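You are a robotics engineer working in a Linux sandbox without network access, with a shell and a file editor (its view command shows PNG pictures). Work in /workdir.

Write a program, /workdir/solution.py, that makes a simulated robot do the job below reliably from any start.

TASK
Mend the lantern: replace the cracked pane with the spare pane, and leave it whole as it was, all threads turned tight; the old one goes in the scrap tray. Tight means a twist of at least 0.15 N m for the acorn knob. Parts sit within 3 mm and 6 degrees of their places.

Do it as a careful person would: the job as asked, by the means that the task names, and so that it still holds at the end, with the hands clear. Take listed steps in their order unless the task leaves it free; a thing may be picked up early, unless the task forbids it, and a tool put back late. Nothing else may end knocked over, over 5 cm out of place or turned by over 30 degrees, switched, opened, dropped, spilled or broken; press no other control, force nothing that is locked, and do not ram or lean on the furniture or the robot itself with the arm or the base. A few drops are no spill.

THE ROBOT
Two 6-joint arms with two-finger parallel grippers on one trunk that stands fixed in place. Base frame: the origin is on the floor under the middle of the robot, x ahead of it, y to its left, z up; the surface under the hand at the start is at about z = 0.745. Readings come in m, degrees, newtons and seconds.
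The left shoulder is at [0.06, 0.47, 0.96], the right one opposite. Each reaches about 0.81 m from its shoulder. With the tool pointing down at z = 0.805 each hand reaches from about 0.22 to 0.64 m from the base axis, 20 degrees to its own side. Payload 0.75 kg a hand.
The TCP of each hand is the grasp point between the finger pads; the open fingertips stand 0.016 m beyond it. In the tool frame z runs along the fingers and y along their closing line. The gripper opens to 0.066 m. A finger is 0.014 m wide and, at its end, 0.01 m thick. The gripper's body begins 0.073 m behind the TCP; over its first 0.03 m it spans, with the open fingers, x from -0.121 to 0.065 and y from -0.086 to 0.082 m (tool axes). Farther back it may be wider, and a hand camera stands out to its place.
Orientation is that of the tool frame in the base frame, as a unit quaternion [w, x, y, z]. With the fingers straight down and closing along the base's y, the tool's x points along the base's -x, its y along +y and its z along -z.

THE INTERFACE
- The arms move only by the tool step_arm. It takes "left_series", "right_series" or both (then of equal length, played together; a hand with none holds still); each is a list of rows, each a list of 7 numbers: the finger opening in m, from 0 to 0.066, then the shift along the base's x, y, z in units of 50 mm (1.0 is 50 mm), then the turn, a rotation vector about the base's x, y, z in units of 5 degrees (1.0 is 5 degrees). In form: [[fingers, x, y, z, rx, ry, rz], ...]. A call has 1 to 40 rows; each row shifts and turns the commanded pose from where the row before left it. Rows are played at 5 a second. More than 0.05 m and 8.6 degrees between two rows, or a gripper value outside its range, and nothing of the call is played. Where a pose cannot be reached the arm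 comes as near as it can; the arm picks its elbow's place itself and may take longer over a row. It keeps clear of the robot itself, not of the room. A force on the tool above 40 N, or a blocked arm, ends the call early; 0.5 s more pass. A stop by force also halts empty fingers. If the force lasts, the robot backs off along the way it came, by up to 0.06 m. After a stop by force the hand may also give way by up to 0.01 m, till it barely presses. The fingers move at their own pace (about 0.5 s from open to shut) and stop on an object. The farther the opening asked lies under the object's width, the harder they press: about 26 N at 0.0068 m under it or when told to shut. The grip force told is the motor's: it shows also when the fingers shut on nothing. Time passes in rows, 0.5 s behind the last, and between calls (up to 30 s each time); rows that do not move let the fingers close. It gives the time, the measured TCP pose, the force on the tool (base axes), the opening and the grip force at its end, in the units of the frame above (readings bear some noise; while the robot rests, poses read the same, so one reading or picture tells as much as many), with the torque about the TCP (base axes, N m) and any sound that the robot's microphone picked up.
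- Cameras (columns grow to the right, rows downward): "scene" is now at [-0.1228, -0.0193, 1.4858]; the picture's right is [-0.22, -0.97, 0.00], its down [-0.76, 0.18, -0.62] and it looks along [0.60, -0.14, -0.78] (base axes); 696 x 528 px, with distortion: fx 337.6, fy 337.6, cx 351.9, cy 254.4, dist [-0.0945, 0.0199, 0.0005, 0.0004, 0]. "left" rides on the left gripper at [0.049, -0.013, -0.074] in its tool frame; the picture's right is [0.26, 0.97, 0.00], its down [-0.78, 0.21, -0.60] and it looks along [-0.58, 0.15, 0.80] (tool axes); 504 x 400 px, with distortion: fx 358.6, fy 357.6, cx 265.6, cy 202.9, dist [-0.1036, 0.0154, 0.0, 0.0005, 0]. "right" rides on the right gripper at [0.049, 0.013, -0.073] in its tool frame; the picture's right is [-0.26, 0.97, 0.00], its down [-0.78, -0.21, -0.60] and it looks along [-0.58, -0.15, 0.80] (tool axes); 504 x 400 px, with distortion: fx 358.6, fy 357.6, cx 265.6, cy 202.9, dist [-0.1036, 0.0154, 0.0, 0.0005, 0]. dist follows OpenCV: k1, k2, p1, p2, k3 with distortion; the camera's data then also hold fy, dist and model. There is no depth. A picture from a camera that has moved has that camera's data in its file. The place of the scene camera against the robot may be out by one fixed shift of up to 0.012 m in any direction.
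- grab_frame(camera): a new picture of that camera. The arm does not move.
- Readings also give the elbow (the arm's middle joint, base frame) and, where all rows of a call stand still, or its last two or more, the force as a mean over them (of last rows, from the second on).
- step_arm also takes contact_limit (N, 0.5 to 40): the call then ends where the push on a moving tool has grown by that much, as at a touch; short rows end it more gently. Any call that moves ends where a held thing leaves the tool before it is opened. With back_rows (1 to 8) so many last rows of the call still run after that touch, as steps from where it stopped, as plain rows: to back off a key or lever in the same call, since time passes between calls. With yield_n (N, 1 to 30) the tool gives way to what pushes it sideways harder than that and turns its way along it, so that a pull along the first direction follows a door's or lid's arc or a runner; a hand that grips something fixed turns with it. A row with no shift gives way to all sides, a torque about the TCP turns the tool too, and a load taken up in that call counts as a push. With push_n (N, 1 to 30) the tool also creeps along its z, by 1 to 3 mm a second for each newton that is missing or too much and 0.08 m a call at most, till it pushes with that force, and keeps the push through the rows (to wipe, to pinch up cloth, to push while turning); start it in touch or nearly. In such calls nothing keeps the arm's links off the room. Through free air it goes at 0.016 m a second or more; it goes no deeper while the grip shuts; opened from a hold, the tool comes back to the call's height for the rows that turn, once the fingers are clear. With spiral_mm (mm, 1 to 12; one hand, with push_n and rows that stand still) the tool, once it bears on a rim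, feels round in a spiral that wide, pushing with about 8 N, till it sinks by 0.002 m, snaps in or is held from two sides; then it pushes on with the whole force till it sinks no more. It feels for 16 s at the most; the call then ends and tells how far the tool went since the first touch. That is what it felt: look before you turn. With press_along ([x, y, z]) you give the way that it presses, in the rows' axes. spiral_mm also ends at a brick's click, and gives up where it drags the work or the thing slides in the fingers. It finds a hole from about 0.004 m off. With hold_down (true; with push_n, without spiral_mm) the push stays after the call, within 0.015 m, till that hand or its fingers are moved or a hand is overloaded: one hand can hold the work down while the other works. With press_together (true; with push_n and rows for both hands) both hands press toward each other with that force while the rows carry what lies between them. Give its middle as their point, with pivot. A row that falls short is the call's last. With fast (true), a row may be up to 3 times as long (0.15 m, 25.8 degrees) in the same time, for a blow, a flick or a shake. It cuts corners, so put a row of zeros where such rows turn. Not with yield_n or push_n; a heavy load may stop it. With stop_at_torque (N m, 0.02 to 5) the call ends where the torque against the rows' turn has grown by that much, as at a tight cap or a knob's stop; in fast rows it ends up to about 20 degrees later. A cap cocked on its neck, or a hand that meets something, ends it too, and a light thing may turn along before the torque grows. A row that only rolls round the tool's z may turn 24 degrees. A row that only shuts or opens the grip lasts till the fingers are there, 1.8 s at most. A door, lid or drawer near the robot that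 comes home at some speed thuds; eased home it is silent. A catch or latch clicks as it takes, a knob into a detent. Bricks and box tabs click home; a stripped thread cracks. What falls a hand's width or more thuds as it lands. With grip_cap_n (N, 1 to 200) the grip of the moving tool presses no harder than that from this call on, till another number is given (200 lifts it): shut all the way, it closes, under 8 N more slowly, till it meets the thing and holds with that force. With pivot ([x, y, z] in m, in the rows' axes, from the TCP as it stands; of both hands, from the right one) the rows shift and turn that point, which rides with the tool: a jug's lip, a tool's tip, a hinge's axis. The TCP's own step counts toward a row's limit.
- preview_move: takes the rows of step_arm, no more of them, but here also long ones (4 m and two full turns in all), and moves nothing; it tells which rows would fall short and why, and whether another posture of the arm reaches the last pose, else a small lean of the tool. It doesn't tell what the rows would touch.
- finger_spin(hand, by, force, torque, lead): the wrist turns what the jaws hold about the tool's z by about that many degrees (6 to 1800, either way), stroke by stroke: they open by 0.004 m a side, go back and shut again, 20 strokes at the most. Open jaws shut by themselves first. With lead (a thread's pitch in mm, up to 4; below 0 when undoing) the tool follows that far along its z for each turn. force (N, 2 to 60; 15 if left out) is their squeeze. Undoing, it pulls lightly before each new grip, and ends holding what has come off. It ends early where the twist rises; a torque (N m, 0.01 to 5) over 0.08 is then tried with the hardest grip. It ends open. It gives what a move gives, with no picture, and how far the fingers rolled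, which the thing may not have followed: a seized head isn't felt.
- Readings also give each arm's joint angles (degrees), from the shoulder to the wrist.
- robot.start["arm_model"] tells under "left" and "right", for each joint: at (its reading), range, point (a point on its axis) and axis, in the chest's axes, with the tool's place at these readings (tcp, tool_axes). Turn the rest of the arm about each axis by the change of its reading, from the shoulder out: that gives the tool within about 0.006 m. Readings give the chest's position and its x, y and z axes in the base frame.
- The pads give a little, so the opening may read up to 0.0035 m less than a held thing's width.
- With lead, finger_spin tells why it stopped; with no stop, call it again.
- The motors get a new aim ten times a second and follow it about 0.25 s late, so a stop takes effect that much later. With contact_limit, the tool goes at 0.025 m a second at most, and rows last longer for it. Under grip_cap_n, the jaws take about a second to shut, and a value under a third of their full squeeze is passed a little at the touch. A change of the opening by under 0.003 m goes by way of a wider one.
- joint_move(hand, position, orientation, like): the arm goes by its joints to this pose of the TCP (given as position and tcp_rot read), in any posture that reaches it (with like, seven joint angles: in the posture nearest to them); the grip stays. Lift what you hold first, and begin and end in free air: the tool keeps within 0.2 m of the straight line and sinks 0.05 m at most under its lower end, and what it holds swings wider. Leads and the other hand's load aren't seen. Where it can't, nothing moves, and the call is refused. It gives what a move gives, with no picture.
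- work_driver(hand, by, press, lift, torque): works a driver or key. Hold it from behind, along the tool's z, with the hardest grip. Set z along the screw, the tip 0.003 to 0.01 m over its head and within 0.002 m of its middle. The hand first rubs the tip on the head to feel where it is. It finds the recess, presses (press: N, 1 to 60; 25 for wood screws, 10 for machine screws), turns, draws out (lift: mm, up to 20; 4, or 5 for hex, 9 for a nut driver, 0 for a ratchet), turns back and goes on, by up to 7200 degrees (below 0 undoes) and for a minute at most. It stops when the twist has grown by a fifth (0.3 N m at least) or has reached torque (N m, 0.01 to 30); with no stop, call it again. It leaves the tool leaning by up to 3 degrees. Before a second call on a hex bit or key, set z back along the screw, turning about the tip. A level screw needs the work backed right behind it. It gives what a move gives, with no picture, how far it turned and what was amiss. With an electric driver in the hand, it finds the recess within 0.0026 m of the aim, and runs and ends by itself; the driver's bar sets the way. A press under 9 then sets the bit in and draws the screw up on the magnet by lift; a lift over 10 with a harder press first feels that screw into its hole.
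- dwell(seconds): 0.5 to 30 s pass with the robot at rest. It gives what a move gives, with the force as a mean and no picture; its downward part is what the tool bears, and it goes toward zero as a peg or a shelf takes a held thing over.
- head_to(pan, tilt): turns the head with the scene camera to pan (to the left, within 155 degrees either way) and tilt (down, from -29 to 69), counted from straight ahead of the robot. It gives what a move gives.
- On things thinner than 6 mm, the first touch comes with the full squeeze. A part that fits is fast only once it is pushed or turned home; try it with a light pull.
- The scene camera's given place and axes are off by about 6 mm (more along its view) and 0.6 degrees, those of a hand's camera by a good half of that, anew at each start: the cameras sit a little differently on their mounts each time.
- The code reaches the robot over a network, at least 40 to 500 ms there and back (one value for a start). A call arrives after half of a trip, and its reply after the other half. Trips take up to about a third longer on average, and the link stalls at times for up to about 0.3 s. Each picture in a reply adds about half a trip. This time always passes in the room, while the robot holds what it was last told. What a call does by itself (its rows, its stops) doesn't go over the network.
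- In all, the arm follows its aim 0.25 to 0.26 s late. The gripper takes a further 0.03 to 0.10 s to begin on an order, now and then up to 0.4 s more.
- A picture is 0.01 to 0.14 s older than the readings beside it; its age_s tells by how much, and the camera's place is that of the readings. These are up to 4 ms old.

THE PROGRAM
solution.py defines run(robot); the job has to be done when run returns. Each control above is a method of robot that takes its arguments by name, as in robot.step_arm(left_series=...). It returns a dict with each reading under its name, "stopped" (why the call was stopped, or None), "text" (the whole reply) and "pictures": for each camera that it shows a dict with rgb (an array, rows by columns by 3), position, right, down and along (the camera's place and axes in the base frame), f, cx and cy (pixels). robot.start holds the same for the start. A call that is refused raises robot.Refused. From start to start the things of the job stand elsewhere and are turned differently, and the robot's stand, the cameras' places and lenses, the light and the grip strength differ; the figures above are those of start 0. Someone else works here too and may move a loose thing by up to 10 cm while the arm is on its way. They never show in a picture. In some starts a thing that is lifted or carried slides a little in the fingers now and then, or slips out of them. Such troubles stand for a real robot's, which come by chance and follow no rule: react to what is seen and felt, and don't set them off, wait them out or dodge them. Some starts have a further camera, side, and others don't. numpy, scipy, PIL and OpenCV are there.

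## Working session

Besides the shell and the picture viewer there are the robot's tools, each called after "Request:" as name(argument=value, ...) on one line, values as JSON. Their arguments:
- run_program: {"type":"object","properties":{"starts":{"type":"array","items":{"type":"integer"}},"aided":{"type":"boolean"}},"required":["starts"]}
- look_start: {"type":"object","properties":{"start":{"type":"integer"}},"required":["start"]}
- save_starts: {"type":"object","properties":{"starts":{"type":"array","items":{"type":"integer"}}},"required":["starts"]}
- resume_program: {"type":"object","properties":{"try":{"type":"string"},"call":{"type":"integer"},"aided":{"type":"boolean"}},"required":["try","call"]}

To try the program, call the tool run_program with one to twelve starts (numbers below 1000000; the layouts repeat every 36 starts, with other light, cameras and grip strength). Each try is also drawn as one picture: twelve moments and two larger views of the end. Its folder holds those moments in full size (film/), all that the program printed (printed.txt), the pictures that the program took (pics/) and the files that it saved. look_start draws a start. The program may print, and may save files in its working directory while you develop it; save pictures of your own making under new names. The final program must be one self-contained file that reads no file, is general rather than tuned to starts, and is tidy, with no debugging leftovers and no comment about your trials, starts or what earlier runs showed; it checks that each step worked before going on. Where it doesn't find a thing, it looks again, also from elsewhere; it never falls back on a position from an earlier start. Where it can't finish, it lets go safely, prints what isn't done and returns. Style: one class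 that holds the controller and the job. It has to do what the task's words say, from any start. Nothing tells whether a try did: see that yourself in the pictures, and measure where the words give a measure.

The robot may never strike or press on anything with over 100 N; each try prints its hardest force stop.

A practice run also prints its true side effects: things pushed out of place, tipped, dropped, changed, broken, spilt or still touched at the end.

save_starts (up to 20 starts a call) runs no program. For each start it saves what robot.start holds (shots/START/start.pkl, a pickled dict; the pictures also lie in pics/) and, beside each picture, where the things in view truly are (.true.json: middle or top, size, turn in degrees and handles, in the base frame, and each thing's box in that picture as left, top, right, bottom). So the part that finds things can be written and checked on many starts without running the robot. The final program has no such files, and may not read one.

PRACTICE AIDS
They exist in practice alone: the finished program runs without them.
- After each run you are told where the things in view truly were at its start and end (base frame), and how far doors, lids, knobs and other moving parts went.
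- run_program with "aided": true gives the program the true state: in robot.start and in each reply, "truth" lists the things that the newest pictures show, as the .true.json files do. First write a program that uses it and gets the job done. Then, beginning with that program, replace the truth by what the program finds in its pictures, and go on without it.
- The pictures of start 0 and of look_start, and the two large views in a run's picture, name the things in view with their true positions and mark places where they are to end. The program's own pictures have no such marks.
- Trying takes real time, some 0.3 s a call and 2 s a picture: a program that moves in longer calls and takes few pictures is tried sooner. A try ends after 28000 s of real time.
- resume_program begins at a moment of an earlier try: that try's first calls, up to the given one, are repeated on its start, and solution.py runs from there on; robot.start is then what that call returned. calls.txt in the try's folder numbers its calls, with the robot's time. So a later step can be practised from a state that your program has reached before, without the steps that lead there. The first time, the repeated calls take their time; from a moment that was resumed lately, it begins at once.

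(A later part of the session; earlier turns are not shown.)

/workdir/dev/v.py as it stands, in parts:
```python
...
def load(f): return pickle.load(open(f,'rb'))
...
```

```bash
cd /workdir; ls; ls dev runs; cat dev/core.py
```

```text
dev
pics
runs
shots
solution.py
start0
dev:
__pycache__
a.png
b.png
ba0.py
ba1.pkl
ba1.py
ba2.py
core.py
crop.py
dots1.npy
err.py
err1.pkl
err19.pkl
err2.py
err26.pkl
err3.pkl
err3.py
err4.py
err5.py
fing.py
fing2.py
h.py
id1.py
proxy.py
roof.py
sheet.py
t1.py
t2.py
tab.py
v.py

runs:
002_start1
004_start0
005_start1
006_start1
006_start2
007_start1
008_start1
008_start19
008_start26
009_start1
010_start1
011_start1
012_start1
import itertools
from types import SimpleNamespace

import cv2
import numpy as np
from scipy.ndimage import map_coordinates
from scipy.optimize import least_squares
from scipy.spatial.transform import Rotation

HANDS = ("left", "right")
OPEN = 0.066
BOARD_Z = 0.754
UP = np.array([0.0, 0.0, 1.0])
JOINTS = [0, 1, 3, 4, 5, 6]
WRIST = 0.2
SLACK = np.radians([0.15, 0.7, 0.3, 0.25, 0.35, 0.2])

DOT_RADII = np.array([27.13, 31.98, 35.19, 38.23, 40.86, 43.35, 45.82, 47.99, 50.28, 52.44, 54.45, 56.61, 58.50, 60.40, 62.42, 64.21]) / 1000
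DOT_HEIGHTS = np.array([140.35, 139.57, 138.78, 138.09, 137.45, 136.59, 135.95, 135.11, 134.25, 133.50, 132.45, 131.58, 130.56, 129.36, 128.33, 126.93]) / 1000
DOT_TURN = 2.4
DOTS = np.c_[DOT_RADII * np.cos(DOT_TURN * np.arange(16)), DOT_RADII * np.sin(DOT_TURN * np.arange(16)), DOT_HEIGHTS]


def unit(v):
    return np.asarray(v, float) / np.linalg.norm(v, axis=-1, keepdims=True)


def rot(vector):
    return cv2.Rodrigues(np.array(vector, float))[0]


def rotvec(matrix):
    return Rotation.from_matrix(matrix[:3, :3]).as_rotvec()


def pose(position=(0, 0, 0), axes=None):
    T = np.eye(4)
    T[:3, 3] = position
    if axes is not None:
        T[:3, :3] = axes
    return T


def shift(x=0.0, y=0.0, z=0.0):
    return pose((x, y, z))


def turn(x=0.0, y=0.0, z=0.0):
    return pose(axes=rot(np.radians([x, y, z])))


def inv(T):
    return pose(-T[:3, :3].T @ T[:3, 3], T[:3, :3].T)


def apply(T, points):
    return np.asarray(points, float) @ T[:3, :3].T + T[:3, 3]


def gap(target, T):
    return np.r_[target[:3, 3] - T[:3, 3], rotvec(target[:3, :3] @ T[:3, :3].T)]


def nudge(T, step):
    return pose(T[:3, 3] + step[:3], rot(step[3:]) @ T[:3, :3])


def heading(v):
    return np.degrees(np.arctan2(v[1], v[0]))


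def wrap(degrees):
    return (degrees + 180) % 360 - 180


def square(matrix):
    u, _, vt = np.linalg.svd(np.array(matrix, float))
    return u @ vt


def tool_pose(position, azimuth, lean=0.0, roll=0.0):
    return pose(position) @ turn(z=azimuth) @ turn(x=180) @ turn(y=-lean) @ turn(x=roll)


def forward(arm, q):
    T, axes, points = np.eye(4), [], []
    for axis, point, angle in zip(arm.axes, arm.points, q - arm.at):
        axes.append(T[:3, :3] @ axis)
        points.append(apply(T, point))
        R = rot(axis * angle)
        T = T @ pose(point - R @ point, R)
    T = T @ arm.tool
    return T, np.r_[np.cross(axes, T[:3, 3] - np.array(points)).T, np.transpose(axes)]


def inverse(arm, target, q):
    q = np.array(q, float)
    for _ in range(50):
        T, jacobian = forward(arm, q)
        error = gap(target, T)
        if np.linalg.norm(error) < 1e-6:
            break
        step = np.linalg.solve(jacobian.T @ jacobian + 1e-6 * np.eye(6), jacobian.T @ error)
        q += step * min(1, 0.25 / max(abs(step).max(), 1e-9))
    return q


def project(view, points):
    p = np.atleast_2d(points)
    depth = np.maximum(p[:, 2], 1e-3)
    x, y = p[:, 0] / depth, p[:, 1] / depth
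    k1, k2, p1, p2, k3 = view.dist
    r = x * x + y * y
    c = np.minimum(r, 2.0)
    f = 1 + k1 * c + k2 * c * c + k3 * c ** 3
    return np.c_[x * f + 2 * p1 * x * y + p2 * (r + 2 * x * x), y * f + p1 * (r + 2 * y * y) + 2 * p2 * x * y] * view.focal + view.centre


def rays(view, pixels):
    pixels = np.atleast_2d(pixels)
    ray = np.c_[(pixels - view.centre) / view.focal, np.ones(len(pixels))]
    for _ in range(10):
        ray[:, :2] += (pixels - project(view, ray)) / view.focal
    return ray


def sample(image, xy):
    if image.ndim == 3:
        return np.stack([sample(image[..., c], xy) for c in range(image.shape[2])], -1)
    return map_coordinates(image, [xy[..., 1], xy[..., 0]], order=1, mode="nearest")


def outline(view, T, points, tangents):
    pixels = project(view, apply(T, points))
    along = unit(project(view, apply(T, points + 1e-4 * tangents)) - pixels + 1e-12)
    return pixels, np.c_[along[:, 1], -along[:, 0]]


def find_edges(image, pixels, normals, reach):
    steps = np.arange(-reach - 2, reach + 2.01, 0.25)
    profile = sample(image, pixels[:, None] + normals[:, None] * steps[None, :, None])
    rise, steps = profile[:, 8:] - profile[:, :-8], steps[4:-4]
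    peak = rise.argmax(1)
    weight = np.clip(rise - 0.5 * rise.max(1, keepdims=True), 1e-9, None) * (abs(np.arange(len(steps)) - peak[:, None]) <= 5)
    return pixels + normals * (weight @ steps / weight.sum(1))[:, None], rise.max(1)


def red_mask(rgb):
    r, g, b = (cv2.GaussianBlur(rgb, (0, 0), 0.8).astype(float) + 3).transpose(2, 0, 1)
    return (r > 1.7 * g) & (r > 1.6 * b) & (r > 45) & (g < 1.35 * b + 4)


def white_dots(rgb):
    count, labels, stats, _ = cv2.connectedComponentsWithStats((~red_mask(rgb)).astype(np.uint8), connectivity=4)
    found = []
    for i in range(1, count):
        x, y, w, h, area = stats[i]
        if not 6 <= area <= 2500 or x == 0 or y == 0 or x + w == rgb.shape[1] or y + h == rgb.shape[0]:
            continue
        x0, y0 = max(x - 4, 0), max(y - 4, 0)
        window = np.s_[y0:y + h + 4, x0:x + w + 4]
        spot, patch = (labels[window] == i), rgb[window].astype(float)
        wide = cv2.dilate(spot.astype(np.uint8), np.ones((3, 3))) > 0
        ring = (cv2.dilate(spot.astype(np.uint8), np.ones((7, 7))) > 0) & ~wide
        high, low = np.percentile(patch[spot, 1], 80), np.median(patch[ring, 1])
        if high < 1.8 * low + 1 or np.median(patch[spot, 2]) < 0.6 * np.median(patch[spot, 0]):
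            continue
        weight = np.clip((patch[wide, 1] - low) / (high - low) * 1.6 - 0.3, 0, 1)
        rows, columns = np.nonzero(wide)
        found.append([x0 + weight @ columns / weight.sum(), y0 + weight @ rows / weight.sum(), weight.sum()])
    return np.array(found).reshape(-1, 3)


def fit_dots(seen, T, tolerance):
    def pairs(T, limit):
        c = apply(T, DOTS)
        distance = np.linalg.norm((c[:, :2] / c[:, 2:])[:, None] - seen[None], axis=2)
        mine = np.nonzero((distance.min(1) < limit) & (distance.argmin(0)[distance.argmin(1)] == np.arange(16)))[0]
        return mine, distance.argmin(1)[mine], distance.min(1)[mine]

    for limit in (4, 2, 1, 1):
        mine, theirs, _ = pairs(T, limit * tolerance)
        if len(mine) < 5:
            return 0.0, T
        _, r, t = cv2.solvePnP(DOTS[mine], seen[theirs], np.eye(3), None, rotvec(T).reshape(3, 1), T[:3, 3:].copy(), True)
        T = pose(t.ravel(), rot(r.ravel()))
    return (1 - pairs(T, tolerance)[2] / tolerance).sum(), T


def find_roof(view, plausible):
    spots = white_dots(view.rgb)
    if len(spots) < 5:
        return None
    seen = rays(view, spots[:, :2])[:, :2].copy()
    tolerance = 1.0 / view.focal[0]
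    apart = np.linalg.norm(DOTS[:, None] - DOTS[None], axis=2)
    triples = [[a, b, c] for a, b, c in itertools.permutations(range(16), 3)
               if max(apart[a, b], apart[a, c]) < 0.045 and np.cross(DOTS[b] - DOTS[a], DOTS[c] - DOTS[a])[2] > 0]
    best = (4.4, None)
    for a in np.argsort(-spots[:, 2])[:6]:
        nearest = np.argsort(np.linalg.norm(seen - seen[a], axis=1))[1:4]
        b, c = min(itertools.permutations(nearest, 2), key=lambda pair: np.linalg.det(seen[list(pair)] - seen[a]))
        for triple in triples:
            _, rs, ts = cv2.solveP3P(DOTS[triple], seen[[a, b, c]], np.eye(3), None, cv2.SOLVEPNP_AP3P)
            for r, t in zip(rs, ts):
                if np.isfinite(r).all() and np.isfinite(t).all():
                    T = pose(t.ravel(), rot(r.ravel()))
                    if plausible(view.pose @ T):
                        best = max(best, fit_dots(seen, T, tolerance), key=lambda fit: fit[0])
        if best[0] > max(6, 0.8 * min(len(spots), 16)):
            break
    if best[1] is None or not plausible(view.pose @ best[1]):
        return None
    return best[1]


def nominal_mount(hand):
    s = 1 if hand == "left" else -1
    axes = [[0.2558 * s, 0.9667, 0.0005 * s], [-0.7749, 0.2054 * s, -0.5977], [-0.5779, 0.1527 * s, 0.8017]]
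    return pose((0.0487, -0.0128 * s, -0.0732), square(np.transpose(axes)))


FINGER_EDGES = [((14.6, 15.55, -15.8), (8.2, 2.19, 15.2), 0.0, 0.92, 14),
                ((8.2, -0.1, 15.2), (-1.5, -0.1, 15.2), 0.25, 0.8, 6),
                ((-1.5, -0.1, 15.2), (-18.0, 4.54, -30.8), 0.06, 1.0, 16)]


def finger_outline(width, side):
    points, tangents = [], []
    for a, b, first, last, count in FINGER_EDGES:
        a, b = np.array(a) / 1000, np.array(b) / 1000
        points += [(a + t * (b - a) + [0, width / 2, 0]) * [1, side, 1] for t in np.linspace(first, last, count)]
        tangents += [unit(b - a) * [1, side, 1] * -side] * count
    return np.array(points), np.array(tangents)


def fit_mount(view, hand, width):
    bright = view.rgb.max(2).astype(np.float32)
    soft = np.log(cv2.GaussianBlur(bright, (0, 0), 0.6) + 25)
    mount = nominal_mount(hand)
    shifts = np.stack(np.meshgrid(np.arange(-44, 45), np.arange(-44, 45)), -1).reshape(-1, 1, 2)
    tips = np.array([[0.003, -width / 2, 0.01], [0.003, width / 2, 0.01]])
    wanted = project(view, apply(inv(mount), tips))
    for i, side in enumerate((-1, 1)):
        pixels, normals = outline(view, inv(mount), *finger_outline(width, side))
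        outer, inner = (sample(soft, pixels + sign * 2.5 * normals + shifts) for sign in (1, -1))
        wanted[i] += shifts[(np.clip(outer - inner, -0.2, 0.5) - 0.2 * inner).mean(1).argmax(), 0]
    step = np.r_[least_squares(lambda p: (project(view, apply(inv(shift(*p) @ mount), tips)) - wanted).ravel(), np.zeros(3), x_scale=1e-3).x, 0, 0, 0]
    points, tangents = (np.vstack(part) for part in zip(finger_outline(width, -1), finger_outline(width, 1)))
    for reach in (5, 3, 2):
        pixels, normals = outline(view, inv(nudge(mount, step)), points, tangents)
        edges, strength = find_edges(bright, pixels, normals, reach)

        def misfit(step):
            distance = ((project(view, apply(inv(nudge(mount, step)), points)) - edges) * normals).sum(1)
            return np.r_[distance[strength > 15], step[3:] * 60]

        fit = least_squares(misfit, step, loss="cauchy", f_scale=0.4, x_scale=1e-3)
        step = fit.x
    return nudge(mount, step), (abs(fit.fun[:-3]) < 0.6).sum() / len(points)


class Core:
    def __init__(self, robot):
        self.robot = robot
        self.arms = {}
        chest = pose(robot.start["chest position"], square(np.transpose(robot.start["chest axes"])))
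        for hand in HANDS:
            model = robot.start["arm_model"][hand]
            self.arms[hand] = SimpleNamespace(
                at=np.radians(model["at"])[JOINTS], limits=np.radians(model["range"])[JOINTS],
                points=apply(chest, np.array(model["point"])[JOINTS]), axes=unit(np.array(model["axis"])[JOINTS]) @ chest[:3, :3].T,
                tool=chest @ pose(model["tcp"], square(np.transpose(model["tool_axes"]))),
                offsets=np.zeros(6), base=np.zeros(3), mount=nominal_mount(hand), mount_quality=0.0, slack=np.zeros(6), opening=OPEN)
        self.read(robot.start)

    def read(self, reply):
        self.reply = reply
        for hand, arm in self.arms.items():
            w, x, y, z = reply[hand + "_tcp_rot"]
            told = pose(reply[hand + "_position"], Rotation.from_quat([x, y, z, w]).as_matrix())
            arm.q = inverse(arm, told, np.radians(reply[hand + "_joint angles"])[JOINTS])
            arm.width = reply[hand + "_grip_width"]
            arm.force = np.array(reply[hand + "_ft_force"])
        return reply

    def where(self, hand, q=None):
        arm = self.arms[hand]
        return shift(*arm.base) @ forward(arm, (arm.q if q is None else q) + arm.offsets)[0]

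    def joints_for(self, hand, target, seed):
        arm = self.arms[hand]
        return inverse(arm, shift(*-arm.base) @ target, seed + arm.offsets) - arm.offsets

    def stretch(self, hand, T):
        arm = self.arms[hand]
        return np.linalg.norm(T[:3, 3] - WRIST * T[:3, 2] - arm.base - arm.points[1])

    def move(self, hand, *targets, speed=0.025, spin=7.0, opening=None, rest=1, **options):
        arm = self.arms[hand]
        if opening is not None:
            arm.opening = opening
        here, q, slack = self.where(hand), arm.q, arm.slack
        path = [(q, slack)]
        for target in targets:
            step = gap(target, here)
            count = int(np.ceil(max(np.linalg.norm(step[:3]) / speed, np.degrees(np.linalg.norm(step[3:])) / spin, 1e-3)))
            for i in range(1, count + 1):
                ahead = self.joints_for(hand, nudge(here, step * i / count), q)
                slack = np.clip(slack + 1.0 * (ahead - q), -SLACK, SLACK)
                q = ahead
                path.append((q, slack))
            here = target
        aims = [forward(arm, q + slack)[0] for q, slack in path]
        rows = []
        for before, after in zip(aims, aims[1:]):
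            step = gap(after, before) / np.r_[[0.05] * 3, [np.radians(5)] * 3]
            parts = int(np.ceil(max(np.linalg.norm(step[:3]) / 0.98, np.linalg.norm(step[3:]) / 1.7, 1e-3)))
            rows += [[float(arm.opening), *map(float, step / parts)]] * parts
        rows += [[float(arm.opening), 0, 0, 0, 0, 0, 0]] * rest
        for first in range(0, len(rows), 40):
            reply = self.read(self.robot.step_arm(**{hand + "_series": rows[first:first + 40]}, **options))
            if reply["stopped"]:
                arm.slack = np.zeros(6)
                return reply["stopped"]
        arm.slack = np.clip(q + slack - arm.q, -SLACK, SLACK)
        return None

    def settle(self, hand, target, across=0.0006, height=0.0015, angle=0.6, tries=7):
        for _ in range(tries):
            error = gap(target, self.where(hand))
            if np.linalg.norm(error[:2]) < across and abs(error[2]) < height and np.degrees(np.linalg.norm(error[3:])) < angle:
                return True
            self.move(hand, target)
        return False

    def grip(self, hand, opening, rest=2, **options):
        self.move(hand, opening=opening, rest=rest, **options)
        return self.arms[hand].width

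    def look(self, camera):
        picture = self.robot.grab_frame(camera=camera)["pictures"][camera]
        view = SimpleNamespace(rgb=np.asarray(picture["rgb"]), focal=np.array([picture["f"], picture.get("fy", picture["f"])]),
                               centre=np.array([picture["cx"], picture["cy"]]), dist=np.array(picture.get("dist", np.zeros(5)), float))
        if camera in HANDS:
            arm = self.arms[camera]
            if arm.mount_quality < 0.9 and arm.width > 0.06:
                mount, quality = fit_mount(view, camera, arm.width)
                if quality > max(arm.mount_quality, 0.6):
                    arm.mount, arm.mount_quality = mount, quality
            view.q = arm.q
            view.pose = self.where(camera) @ arm.mount
        else:
            view.pose = pose(picture["position"], square(np.transpose([picture[key] for key in ("right", "down", "along")])))
        return view

    def fit_arm(self, hand, sightings, lantern, free):
        arm = self.arms[hand]

        def misfit(x):
            placed = shift(x[9], x[10]) @ lantern @ turn(z=x[11])
            errors = []
            for q, roof in sightings:
                tool = shift(*x[6:9]) @ forward(arm, q + x[:6])[0]
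                middle = shift(z=0.135)
                errors.append(gap(tool @ arm.mount @ roof @ middle, placed @ middle) / np.r_[[0.0005] * 3, [0.003] * 3])
            return np.r_[np.ravel(errors), x[:6] / np.radians([1, 0.7, 0.7, 2.5, 2.5, 2.5]), x[6:9] / 0.003, x[9:] / ([1, 1, 100] if free else [1e-5, 1e-5, 1e-2])]

        fit = least_squares(misfit, np.r_[arm.offsets, arm.base, 0, 0, 0], x_scale=[1e-3] * 11 + [0.1], loss="soft_l1")
        arm.offsets, arm.base = fit.x[:6], fit.x[6:9]
        return shift(fit.x[9], fit.x[10]) @ lantern @ turn(z=fit.x[11]), abs(fit.fun[:6 * len(sightings)]).reshape(-1, 6).max(1)
```

```bash
cd /workdir; cat solution.py; cat dev/proxy.py; cat dev/sheet.py dev/crop.py; ls runs/012*; cat runs/012*/trace.txt | head -80
```

```text
import sys; sys.path.insert(0,'/workdir/dev')
from core import *
from proxy import *
def run(robot):
    j=restore(Core,robot,'/workdir/runs/009_start1/state_knob.pkl'); r=j.robot; h='left'; a=j.arms[h]
    def roll(deg,**k):
        T=j.where(h); n=int(np.ceil(abs(deg)/90)); return j.move(h,*[T@turn(z=deg*i/n) for i in range(1,n+1)],spin=8,**k)
    def see():
        v=j.look(h); T=find_roof(v,lambda T:T[2,2]>0.9); r.tell('frame','roof','knob')
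        if T is not None: T=v.pose@T; print('   seen',T[:3,3],heading(T[:,0]),'tool',j.where(h)[:3,3])
    roll(120)
    for i in range(9):
        j.grip(h,0.0,grip_cap_n=20)
        if i==0:
            for k in range(6): roll(-5)
            see(); roll(-210)
        else: roll(-240)
        see()
        if i==8: break
        j.grip(h,0.042); roll(240)
    save(j,'undone')
    for k in range(6):
        j.move(h,shift(z=0.005)@j.where(h)); see()
    j.look('side')
import pickle,sys,cv2,numpy as np,os
np.set_printoptions(precision=4,suppress=True,linewidth=200)
class Proxy:
    def __init__(s,robot,n=0):
        s.robot=robot; s.start=robot.start; s.Refused=robot.Refused; s.n=n; s.truth=robot.start.get('truth'); s.job=None
        s.f=open('trace.txt','w',buffering=1); s.calls=open('calls.pkl','wb')
        sys.stdout=s.f
    def __getattr__(s,name):
        def call(**k):
            r=getattr(s.robot,name)(**k); s.n+=1
            if r.get('truth'): s.truth=r['truth']
            pickle.dump((s.n,name,k,{a:b for a,b in r.items() if a!='pictures'}),s.calls); s.calls.flush()
            if name=='grab_frame':
                c=k['camera'];P=dict(r['pictures'][c]);P['truth']=r.get('truth');P['cam']=c
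                if s.job is not None: P['arms']=pickle.loads(pickle.dumps(s.job.arms))
                pickle.dump(P,open(f'c{s.n:03d}_{c}.pkl','wb')); cv2.imwrite(f'c{s.n:03d}_{c}.png',np.ascontiguousarray(P['rgb'][...,::-1]))
                print(f'#{s.n} pic {c}')
            elif 'left_position' in r:
                hs=[h for h in('left','right') if h+'_series' in k or k.get('hand')==h] or ['left']
                ex={a:b for a,b in r.items() if not a.startswith(('left','right','chest','head')) and a not in('text','pictures','truth','t') and b}
                opt={a:(len(b) if a.endswith('series') else b) for a,b in k.items()}
                for h in hs: print(f"#{s.n} t={r['t']} {name} {opt} p={r[h+'_position']} F={r[h+'_ft_force']} Tz={r[h+'_ft_torque'][2]} w={r[h+'_grip_width']} gf={r[h+'_grip_force']} {ex or ''}")
            return r
        return call
    def tell(s,*names):
        for t in s.truth or []:
            if 'centre' in t and any(n in t['name'] for n in names): print('   TRUE',t['name'],t['centre'],t.get('yaw'),t.get('tilt'))
def save(job,name):
    d={k:v for k,v in job.__dict__.items() if k!='robot'}; pickle.dump((job.robot.n,d),open(f'state_{name}.pkl','wb')); print('STATE',name,job.robot.n)
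def restore(cls,robot,path):
    n,d=pickle.load(open(path,'rb')); job=cls.__new__(cls); job.__dict__.update(d); job.robot=Proxy(robot,n); job.robot.job=job; return job
import sys,cv2,numpy as np
def sheet(files,out,cols=4,w=500,labels=None):
    ims=[]
    for i,f in enumerate(files):
        im=cv2.imread(f) if isinstance(f,str) else f
        if im is None: continue
        im=cv2.resize(im,(w,int(im.shape[0]*w/im.shape[1])),interpolation=cv2.INTER_AREA if im.shape[1]>w else cv2.INTER_CUBIC)
        if labels: cv2.putText(im,str(labels[i]),(4,16),0,0.55,(0,255,255),2)
        ims.append(im)
    h=max(i.shape[0] for i in ims)
    ims=[np.pad(i,((0,h-i.shape[0]),(0,0),(0,0))) for i in ims]
    while len(ims)%cols: ims.append(np.zeros_like(ims[0]))
    cv2.imwrite(out,np.vstack([np.hstack(ims[i:i+cols]) for i in range(0,len(ims),cols)]))
if __name__=='__main__':
    import os
    fs=sys.argv[4:]
    sheet(fs,sys.argv[1],int(sys.argv[2]),int(sys.argv[3]),['/'.join(f.split('/')[-3::2])[-30:] for f in fs])
import sys,cv2
f,out=sys.argv[1:3]; x0,y0,x1,y1,s=map(int,sys.argv[3:8])
im=cv2.imread(f)[y0:y1,x0:x1]
cv2.imwrite(out,cv2.resize(im,None,fx=s,fy=s,interpolation=cv2.INTER_CUBIC))
c038_left.pkl
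c038_left.png
c040_left.pkl
c040_left.png
c045_left.pkl
c045_left.png
c050_left.pkl
c050_left.png
c055_left.pkl
c055_left.png
c060_left.pkl
c060_left.png
c065_left.pkl
c065_left.png
c070_left.pkl
c070_left.png
c075_left.pkl
c075_left.png
c080_left.pkl
c080_left.png
c082_left.pkl
c082_left.png
c084_left.pkl
c084_left.png
c086_left.pkl
c086_left.png
c088_left.pkl
c088_left.png
c090_left.pkl
c090_left.png
c092_left.pkl
c092_left.png
c093_side.pkl
c093_side.png
calls.pkl
calls.txt
film
film.png
pics
printed.txt
solution.py
state_undone.pkl
trace.txt
#30 t=38.9 step_arm {'left_series': 17} p=[0.4147, 0.0435, 0.9442] F=[-7.7, 8.8, -1.9] Tz=0.01 w=0.0658 gf=0.1 
#31 t=41.4 step_arm {'left_series': 2, 'grip_cap_n': 20} p=[0.4151, 0.0436, 0.942] F=[-3.6, 3.7, -0.8] Tz=-0.01 w=0.0242 gf=17.9 
#32 t=42.5 step_arm {'left_series': 2} p=[0.4152, 0.044, 0.9417] F=[7.6, -7.7, 8.0] Tz=0.03 w=0.0235 gf=16.5 
#33 t=44.1 step_arm {'left_series': 2} p=[0.4155, 0.0444, 0.9417] F=[-2.5, 3.3, -0.3] Tz=-0.12 w=0.0232 gf=18.0 
#34 t=45.1 step_arm {'left_series': 2} p=[0.4154, 0.0447, 0.9416] F=[8.0, -8.6, 6.3] Tz=-0.1 w=0.0232 gf=17.5 
#35 t=46.2 step_arm {'left_series': 2} p=[0.4153, 0.0447, 0.9417] F=[-4.2, 4.7, -0.2] Tz=-0.08 w=0.0232 gf=18.0 
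#36 t=47.3 step_arm {'left_series': 2} p=[0.415, 0.0449, 0.9416] F=[-8.0, 10.2, 1.1] Tz=-0.03 w=0.0232 gf=18.5 
#37 t=48.3 step_arm {'left_series': 2} p=[0.4153, 0.0444, 0.942] F=[-9.1, 9.6, 0.2] Tz=0.0 w=0.0232 gf=18.2 
#38 pic left
   TRUE lantern frame [0.412, 0.038, 0.839] -89.0 0
   TRUE toadstool roof [0.412, 0.038, 0.887] -89.0 0
   TRUE acorn knob [0.412, 0.038, 0.929] -67.0 0
   seen [0.4198 0.0435 0.7539] -88.42937239832015 tool [0.4236 0.0453 0.9384]
#39 t=55.1 step_arm {'left_series': 28} p=[0.4148, 0.0418, 0.9421] F=[7.0, -9.0, 7.6] Tz=-0.07 w=0.0232 gf=18.4 
#40 pic left
   TRUE lantern frame [0.414, 0.04, 0.838] -90.0 0
   TRUE toadstool roof [0.414, 0.04, 0.887] -90.0 0
   TRUE acorn knob [0.414, 0.04, 0.929] 143.0 0
#41 t=56.9 step_arm {'left_series': 2} p=[0.4148, 0.0427, 0.942] F=[-3.0, 1.9, -1.4] Tz=0.0 w=0.0423 gf=0.2 
#42 t=63.8 step_arm {'left_series': 31} p=[0.4154, 0.0441, 0.9291] F=[5.5, -7.0, -1.5] Tz=0.03 w=0.0423 gf=0.0 
#43 t=65.7 step_arm {'left_series': 2, 'grip_cap_n': 20} p=[0.4154, 0.0444, 0.9306] F=[9.7, -10.6, 1.2] Tz=0.0 w=0.025 gf=17.2 
#44 t=72.7 step_arm {'left_series': 31} p=[0.415, 0.0439, 0.9365] F=[-4.3, 3.5, -6.2] Tz=-0.01 w=0.0237 gf=18.7 
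#45 pic left
   TRUE lantern frame [0.41, 0.044, 0.843] 1.0 4
   TRUE toadstool roof [0.411, 0.041, 0.892] 1.0 4
   TRUE acorn knob [0.414, 0.039, 0.934] 10.0 4
#46 t=74.2 step_arm {'left_series': 2} p=[0.4131, 0.0432, 0.9336] F=[3.5, -4.5, 0.2] Tz=0.02 w=0.0419 gf=0.6 
#47 t=76.2 step_arm {'left_series': 31} p=[0.4058, 0.0384, 0.9426] F=[-2.9, 0.0, 2.2] Tz=0.1 w=0.042 gf=1.6 
#48 t=78.5 step_arm {'left_series': 2, 'grip_cap_n': 20} p=[0.4071, 0.0396, 0.9417] F=[-2.6, 0.5, 1.2] Tz=0.07 w=0.0 gf=19.9 
#49 t=81.5 step_arm {'left_series': 31} p=[0.4076, 0.0398, 0.9343] F=[4.4, -6.7, 2.0] Tz=-0.02 w=0.0 gf=20.7 
#50 pic left
   TRUE lantern frame [0.405, 0.051, 0.842] 2.0 3
   TRUE toadstool roof [0.405, 0.054, 0.89] 3.0 3
   TRUE acorn knob [0.404, 0.056, 0.933] 50.0 3
   seen [0.414  0.054  0.7574] 3.396960074637349 tool [0.4156 0.0402 0.9299]
#51 t=83.2 step_arm {'left_series': 2} p=[0.4026, 0.0363, 0.9394] F=[-0.5, -4.6, 2.1] Tz=-0.03 w=0.0411 gf=0.1 
#52 t=88.7 step_arm {'left_series': 31} p=[0.4094, 0.0472, 0.933] F=[0.9, -1.3, -0.7] Tz=0.02 w=0.0415 gf=0.0 
#53 t=90.5 step_arm {'left_series': 2, 'grip_cap_n': 20} p=[0.4127, 0.0503, 0.933] F=[-1.5, 2.5, -3.1] Tz=0.0 w=0.0239 gf=17.7 
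#54 t=93.0 step_arm {'left_series': 31} p=[0.4077, 0.0485, 0.9339] F=[-1.3, 3.4, -3.8] Tz=-0.05 w=0.0242 gf=19.6 
#55 pic left
   TRUE lantern frame [0.402, 0.043, 0.84] 11.0 2
   TRUE toadstool roof [0.403, 0.041, 0.889] 11.0 2
   TRUE acorn knob [0.404, 0.041, 0.932] 153.0 2
#56 t=94.5 step_arm {'left_series': 2} p=[0.4077, 0.0488, 0.9384] F=[-0.7, 1.0, 0.6] Tz=-0.01 w=0.0426 gf=0.1 
#57 t=98.2 step_arm {'left_series': 31} p=[0.4063, 0.0522, 0.935] F=[-1.6, 2.0, 0.7] Tz=0.01 w=0.0426 gf=0.2 
#58 t=99.9 step_arm {'left_series': 2, 'grip_cap_n': 20} p=[0.4032, 0.0492, 0.9326] F=[2.7, -5.2, 4.8] Tz=-0.01 w=0.0247 gf=17.4 
#59 t=102.6 step_arm {'left_series': 33} p=[0.4022, 0.0515, 0.9327] F=[-2.5, -0.3, 0.4] Tz=-0.01 w=0.0247 gf=20.7 
#60 pic left
   TRUE lantern frame [0.4, 0.047, 0.838] 12.0 0
   TRUE toadstool roof [0.4, 0.047, 0.887] 12.0 0
   TRUE acorn knob [0.4, 0.047, 0.93] -147.0 0
#61 t=104.2 step_arm {'left_series': 2} p=[0.4039, 0.0546, 0.9311] F=[0.7, -1.3, 0.3] Tz=-0.01 w=0.0414 gf=0.1 
#62 t=106.4 step_arm {'left_series': 31} p=[0.4035, 0.0547, 0.9324] F=[-1.9, 2.6, 0.0] Tz=0.05 w=0.0414 gf=0.0 
#63 t=108.1 step_arm {'left_series': 2, 'grip_cap_n': 20} p=[0.401, 0.0529, 0.9335] F=[-0.6, -0.8, 3.0] Tz=-0.02 w=0.0237 gf=18.3 
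#64 t=113.1 step_arm {'left_series': 31} p=[0.4011, 0.0546, 0.9334] F=[-2.6, 0.3, 2.6] Tz=0.03 w=0.024 gf=16.6 
#65 pic left
   TRUE lantern frame [0.4, 0.049, 0.839] 12.0 0
   TRUE toadstool roof [0.399, 0.05, 0.887] 13.0 0
   TRUE acorn knob [0.399, 0.05, 0.931] 12.0 0
#66 t=114.7 step_arm {'left_series': 2} p=[0.4027, 0.0575, 0.9295] F=[-2.6, 2.4, 0.4] Tz=0.04 w=0.0421 gf=0.1 
#67 t=118.6 step_arm {'left_series': 31} p=[0.3998, 0.0588, 0.9226] F=[-1.5, 1.1, -0.6] Tz=0.11 w=0.0428 gf=1.5 
#68 t=120.3 step_arm {'left_series': 2, 'grip_cap_n': 20} p=[0.4072, 0.0649, 0.9239] F=[2.8, 1.0, 2.3] Tz=-0.02 w=0.0225 gf=17.2 
#69 t=121.2 step_arm {'left_series': 32} p=[0.4134, 0.0712, 0.9195] F=[2.1, -1.4, -1.4] Tz=-0.02 w=0.0003 gf=0.1 {'stopped': 'stopped in row 1 (left hand): the held thing left the tool; the commanded pose is now the measured one', 'stopped in row 1 (left hand)': 'the held thing left the tool; the commanded pose is now the measured one'}
#70 pic left
   TRUE lantern frame [0.388, 0.064, 0.838] 21.0 0
   TRUE toadstool roof [0.388, 0.064, 0.887] 3.0 0
   TRUE acorn knob [0.388, 0.064, 0.93] 21.0 0
#71 t=123.0 step_arm {'left_series': 2} p=[0.4116, 0.0697, 0.9206] F=[0.4, -0.7, -0.6] Tz=0.01 w=0.0421 gf=0.0 
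#72 t=125.5 step_arm {'left_series': 31} p=[0.4079, 0.0675, 0.9188] F=[3.9, -4.1, 2.3] Tz=0.04 w=0.0423 gf=0.6 
#73 t=127.7 step_arm {'left_series': 2, 'grip_cap_n': 20} p=[0.4078, 0.0684, 0.9238] F=[0.6, -1.1, 0.0] Tz=0.07 w=0.0005 gf=0.0 
#74 t=133.2 step_arm {'left_series': 31} p=[0.4139, 0.0751, 0.9206] F=[6.1, -3.1, 6.6] Tz=0.03 w=0.0001 gf=24.6 
#75 pic left
   TRUE lantern frame [0.386, 0.068, 0.838] 19.0 0
   TRUE toadstool roof [0.385, 0.067, 0.887] -1.0 0
   TRUE acorn knob [0.386, 0.068, 0.93] 20.0 0
#76 t=135.2 step_arm {'left_series': 2} p=[0.427, 0.0865, 0.9197] F=[9.9, -4.4, 4.1] Tz=0.0 w=0.0414 gf=0.0 
#77 t=138.7 step_arm {'left_series': 33} p=[0.4076, 0.0731, 0.9228] F=[-0.8, 0.6, 0.2] Tz=-0.01 w=0.0419 gf=0.0 
#78 t=141.0 step_arm {'left_series': 2, 'grip_cap_n': 20} p=[0.4069, 0.0728, 0.9151] F=[5.7, -5.3, 0.5] Tz=0.01 w=0.0 gf=0.3 
#79 t=143.9 step_arm {'left_series': 32} p=[0.4059, 0.0752, 0.9241] F=[-2.3, 2.7, 0.7] Tz=0.0 w=0.0 gf=0.1 
#80 pic left
```

```bash
cd /workdir; python3 dev/sheet.py dev/a.png 3 500 runs/012_start1/c038_left.png runs/012_start1/c040_left.png runs/012_start1/c045_left.png runs/012_start1/c050_left.png runs/012_start1/c060_left.png runs/012_start1/c093_side.png; python3 - <<'E'
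import pickle,numpy as np
np.set_printoptions(precision=3,suppress=True,linewidth=200)
f=open('/workdir/runs/012_start1/calls.pkl','rb')
while True:
    try: n,name,k,r=pickle.load(f)
    except EOFError: break
    if n in (30,39,42,44):
        print(n,name,r['left_joint angles'],r['t']); print(np.array(k['left_series'])[:31:3]); print(r['text'][:600])
E
```

```text
30 step_arm [49.1, 48.1, 0.0, 36.7, 3.1, 97.3, -113.7] 38.9
[[ 0.066  0.     0.    -0.    -0.041 -0.024 -1.522]
 [ 0.066  0.    -0.    -0.    -0.04  -0.024 -1.499]
 [ 0.066  0.    -0.    -0.    -0.04  -0.025 -1.499]
 [ 0.066  0.001 -0.    -0.    -0.04  -0.025 -1.499]
 [ 0.066  0.001 -0.001 -0.    -0.04  -0.025 -1.499]
 [ 0.066  0.    -0.001  0.    -0.04  -0.025 -1.499]]
t: 38.9
left_position: [0.4147, 0.0435, 0.9442]
left_tcp_rot: [0.0, 0.989, 0.147, -0.033]
left_ft_force: [-7.7, 8.8, -1.9]
left_ft_torque: [-0.18, -0.06, 0.01]
left_grip_width: 0.0658
left_grip_force: 0.1
left_joint angles: [49.1, 48.1, 0.0, 36.7, 3.1, 97.3, -113.7]
left_elbow: [0.2325, 0.2708, 1.1175]
right_position: [0.298, -0.3002, 1.0548]
right_tcp_rot: [0.001, -0.001, 1.0, 0.008]
right_ft_force: [1.5, 0.7, -1.0]
right_ft_torque: [-0.02, 0.03, -0.01]
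right_grip_width: 0.0662
right_grip_force: 0.1
right_joint angles: [35.1, -13.0, 0.0, 105.1, 0.6, 87.3, 34.9]
right_elbow: [0.0531, -0.4763, 
39 step_arm [48.9, 51.4, 0.0, 30.8, 4.0, 101.4, 127.0] 55.1
[[ 0.    -0.     0.     0.     0.105  0.014  1.632]
 [ 0.    -0.    -0.     0.     0.1    0.013  1.552]
 [ 0.    -0.    -0.     0.     0.1    0.013  1.552]
 [ 0.    -0.    -0.     0.     0.1    0.013  1.552]
 [ 0.    -0.    -0.     0.     0.1    0.013  1.552]
 [ 0.     0.     0.    -0.     0.1    0.012  1.553]
 [ 0.     0.     0.    -0.     0.1    0.012  1.553]
 [ 0.     0.    -0.    -0.     0.099  0.012  1.553]
 [ 0.    -0.     0.001  0.     0.101  0.014  1.552]
 [ 0.     0.     0.     0.     0.     0.     0.   ]]
t: 55.1
left_position: [0.4148, 0.0418, 0.9421]
left_tcp_rot: [-0.035, -0.625, 0.779, 0.031]
left_ft_force: [7.0, -9.0, 7.6]
left_ft_torque: [0.19, 0.18, -0.07]
left_grip_width: 0.0232
left_grip_force: 18.4
left_joint angles: [48.9, 51.4, 0.0, 30.8, 4.0, 101.4, 127.0]
left_elbow: [0.2395, 0.2649, 1.1011]
right_position: [0.2979, -0.3003, 1.0552]
right_tcp_rot: [0.002, -0.001, 1.0, 0.008]
right_ft_force: [1.0, 0.3, 0.5]
right_ft_torque: [-0.02, 0.0, 0.0]
right_grip_width: 0.0662
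right_grip_force: 0.1
right_joint angles: [35.1, -13.1, 0.0, 105.1, 0.7, 87.3, 34.9]
right_elbow: [0.0506, -0.4763, 1
42 step_arm [49.0, 53.6, 0.0, 29.3, 3.3, 102.8, -112.0] 63.8
[[ 0.042 -0.001  0.001 -0.001 -0.133  0.004 -1.61 ]
 [ 0.042 -0.001  0.001 -0.002 -0.132  0.005 -1.595]
 [ 0.042 -0.001  0.001 -0.001 -0.133  0.005 -1.594]
 [ 0.042 -0.     0.001 -0.001 -0.135  0.006 -1.594]
 [ 0.042 -0.     0.    -0.    -0.137  0.006 -1.594]
 [ 0.042 -0.     0.     0.    -0.138  0.005 -1.594]
 [ 0.042 -0.    -0.    -0.    -0.139  0.005 -1.594]
 [ 0.042  0.    -0.    -0.    -0.139  0.004 -1.594]
 [ 0.042  0.    -0.    -0.    -0.139  0.004 -1.594]
 [ 0.042  0.    -0.    -0.    -0.139  0.003 -1.594]
 [ 0.042  0.     0.     0.     0.     0.     0.   ]]
t: 63.8
left_position: [0.4154, 0.0441, 0.9291]
left_tcp_rot: [-0.027, 0.985, 0.161, -0.05]
left_ft_force: [5.5, -7.0, -1.5]
left_ft_torque: [-0.13, -0.02, 0.03]
left_grip_width: 0.0423
left_grip_force: 0.0
left_joint angles: [49.0, 53.6, 0.0, 29.3, 3.3, 102.8, -112.0]
left_elbow: [0.2413, 0.2604, 1.0901]
right_position: [0.2977, -0.3002, 1.0554]
right_tcp_rot: [0.002, -0.001, 1.0, 0.009]
right_ft_force: [0.0, -0.1, 0.3]
right_ft_torque: [0.03, 0.01, -0.01]
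right_grip_width: 0.0662
right_grip_force: 0.1
right_joint angles: [35.1, -13.1, 0.0, 105.2, 0.7, 87.3, 34.9]
right_elbow: [0.0506, -0.476
44 step_arm [48.5, 59.8, 0.0, 15.9, 5.0, 111.6, 128.2] 72.7
[[ 0.    -0.     0.     0.     0.164 -0.044  1.625]
 [ 0.    -0.     0.     0.     0.16  -0.043  1.591]
 [ 0.     0.     0.     0.     0.16  -0.043  1.591]
 [ 0.     0.     0.     0.     0.16  -0.044  1.591]
 [ 0.     0.     0.     0.     0.16  -0.044  1.592]
 [ 0.     0.     0.    -0.     0.16  -0.045  1.592]
 [ 0.     0.     0.    -0.     0.159 -0.045  1.592]
 [ 0.     0.     0.    -0.     0.159 -0.045  1.592]
 [ 0.     0.    -0.    -0.     0.158 -0.044  1.592]
 [ 0.     0.    -0.    -0.     0.158 -0.044  1.592]
 [ 0.     0.     0.     0.     0.     0.     0.   ]]
t: 72.7
left_position: [0.415, 0.0439, 0.9365]
left_tcp_rot: [-0.043, -0.629, 0.774, 0.063]
left_ft_force: [-4.3, 3.5, -6.2]
left_ft_torque: [-0.24, -0.18, -0.01]
left_grip_width: 0.0237
left_grip_force: 18.7
left_joint angles: [48.5, 59.8, 0.0, 15.9, 5.0, 111.6, 128.2]
left_elbow: [0.2513, 0.2546, 1.0564]
right_position: [0.2977, -0.3002, 1.0555]
right_tcp_rot: [0.003, -0.001, 1.0, 0.009]
right_ft_force: [1.3, 0.1, -0.7]
right_ft_torque: [0.0, -0.01, -0.01]
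right_grip_width: 0.0662
right_grip_force: 0.1
right_joint angles: [35.1, -13.2, 0.0, 105.2, 0.7, 87.3, 34.9]
right_elbow: [0.0506, -0.47
```

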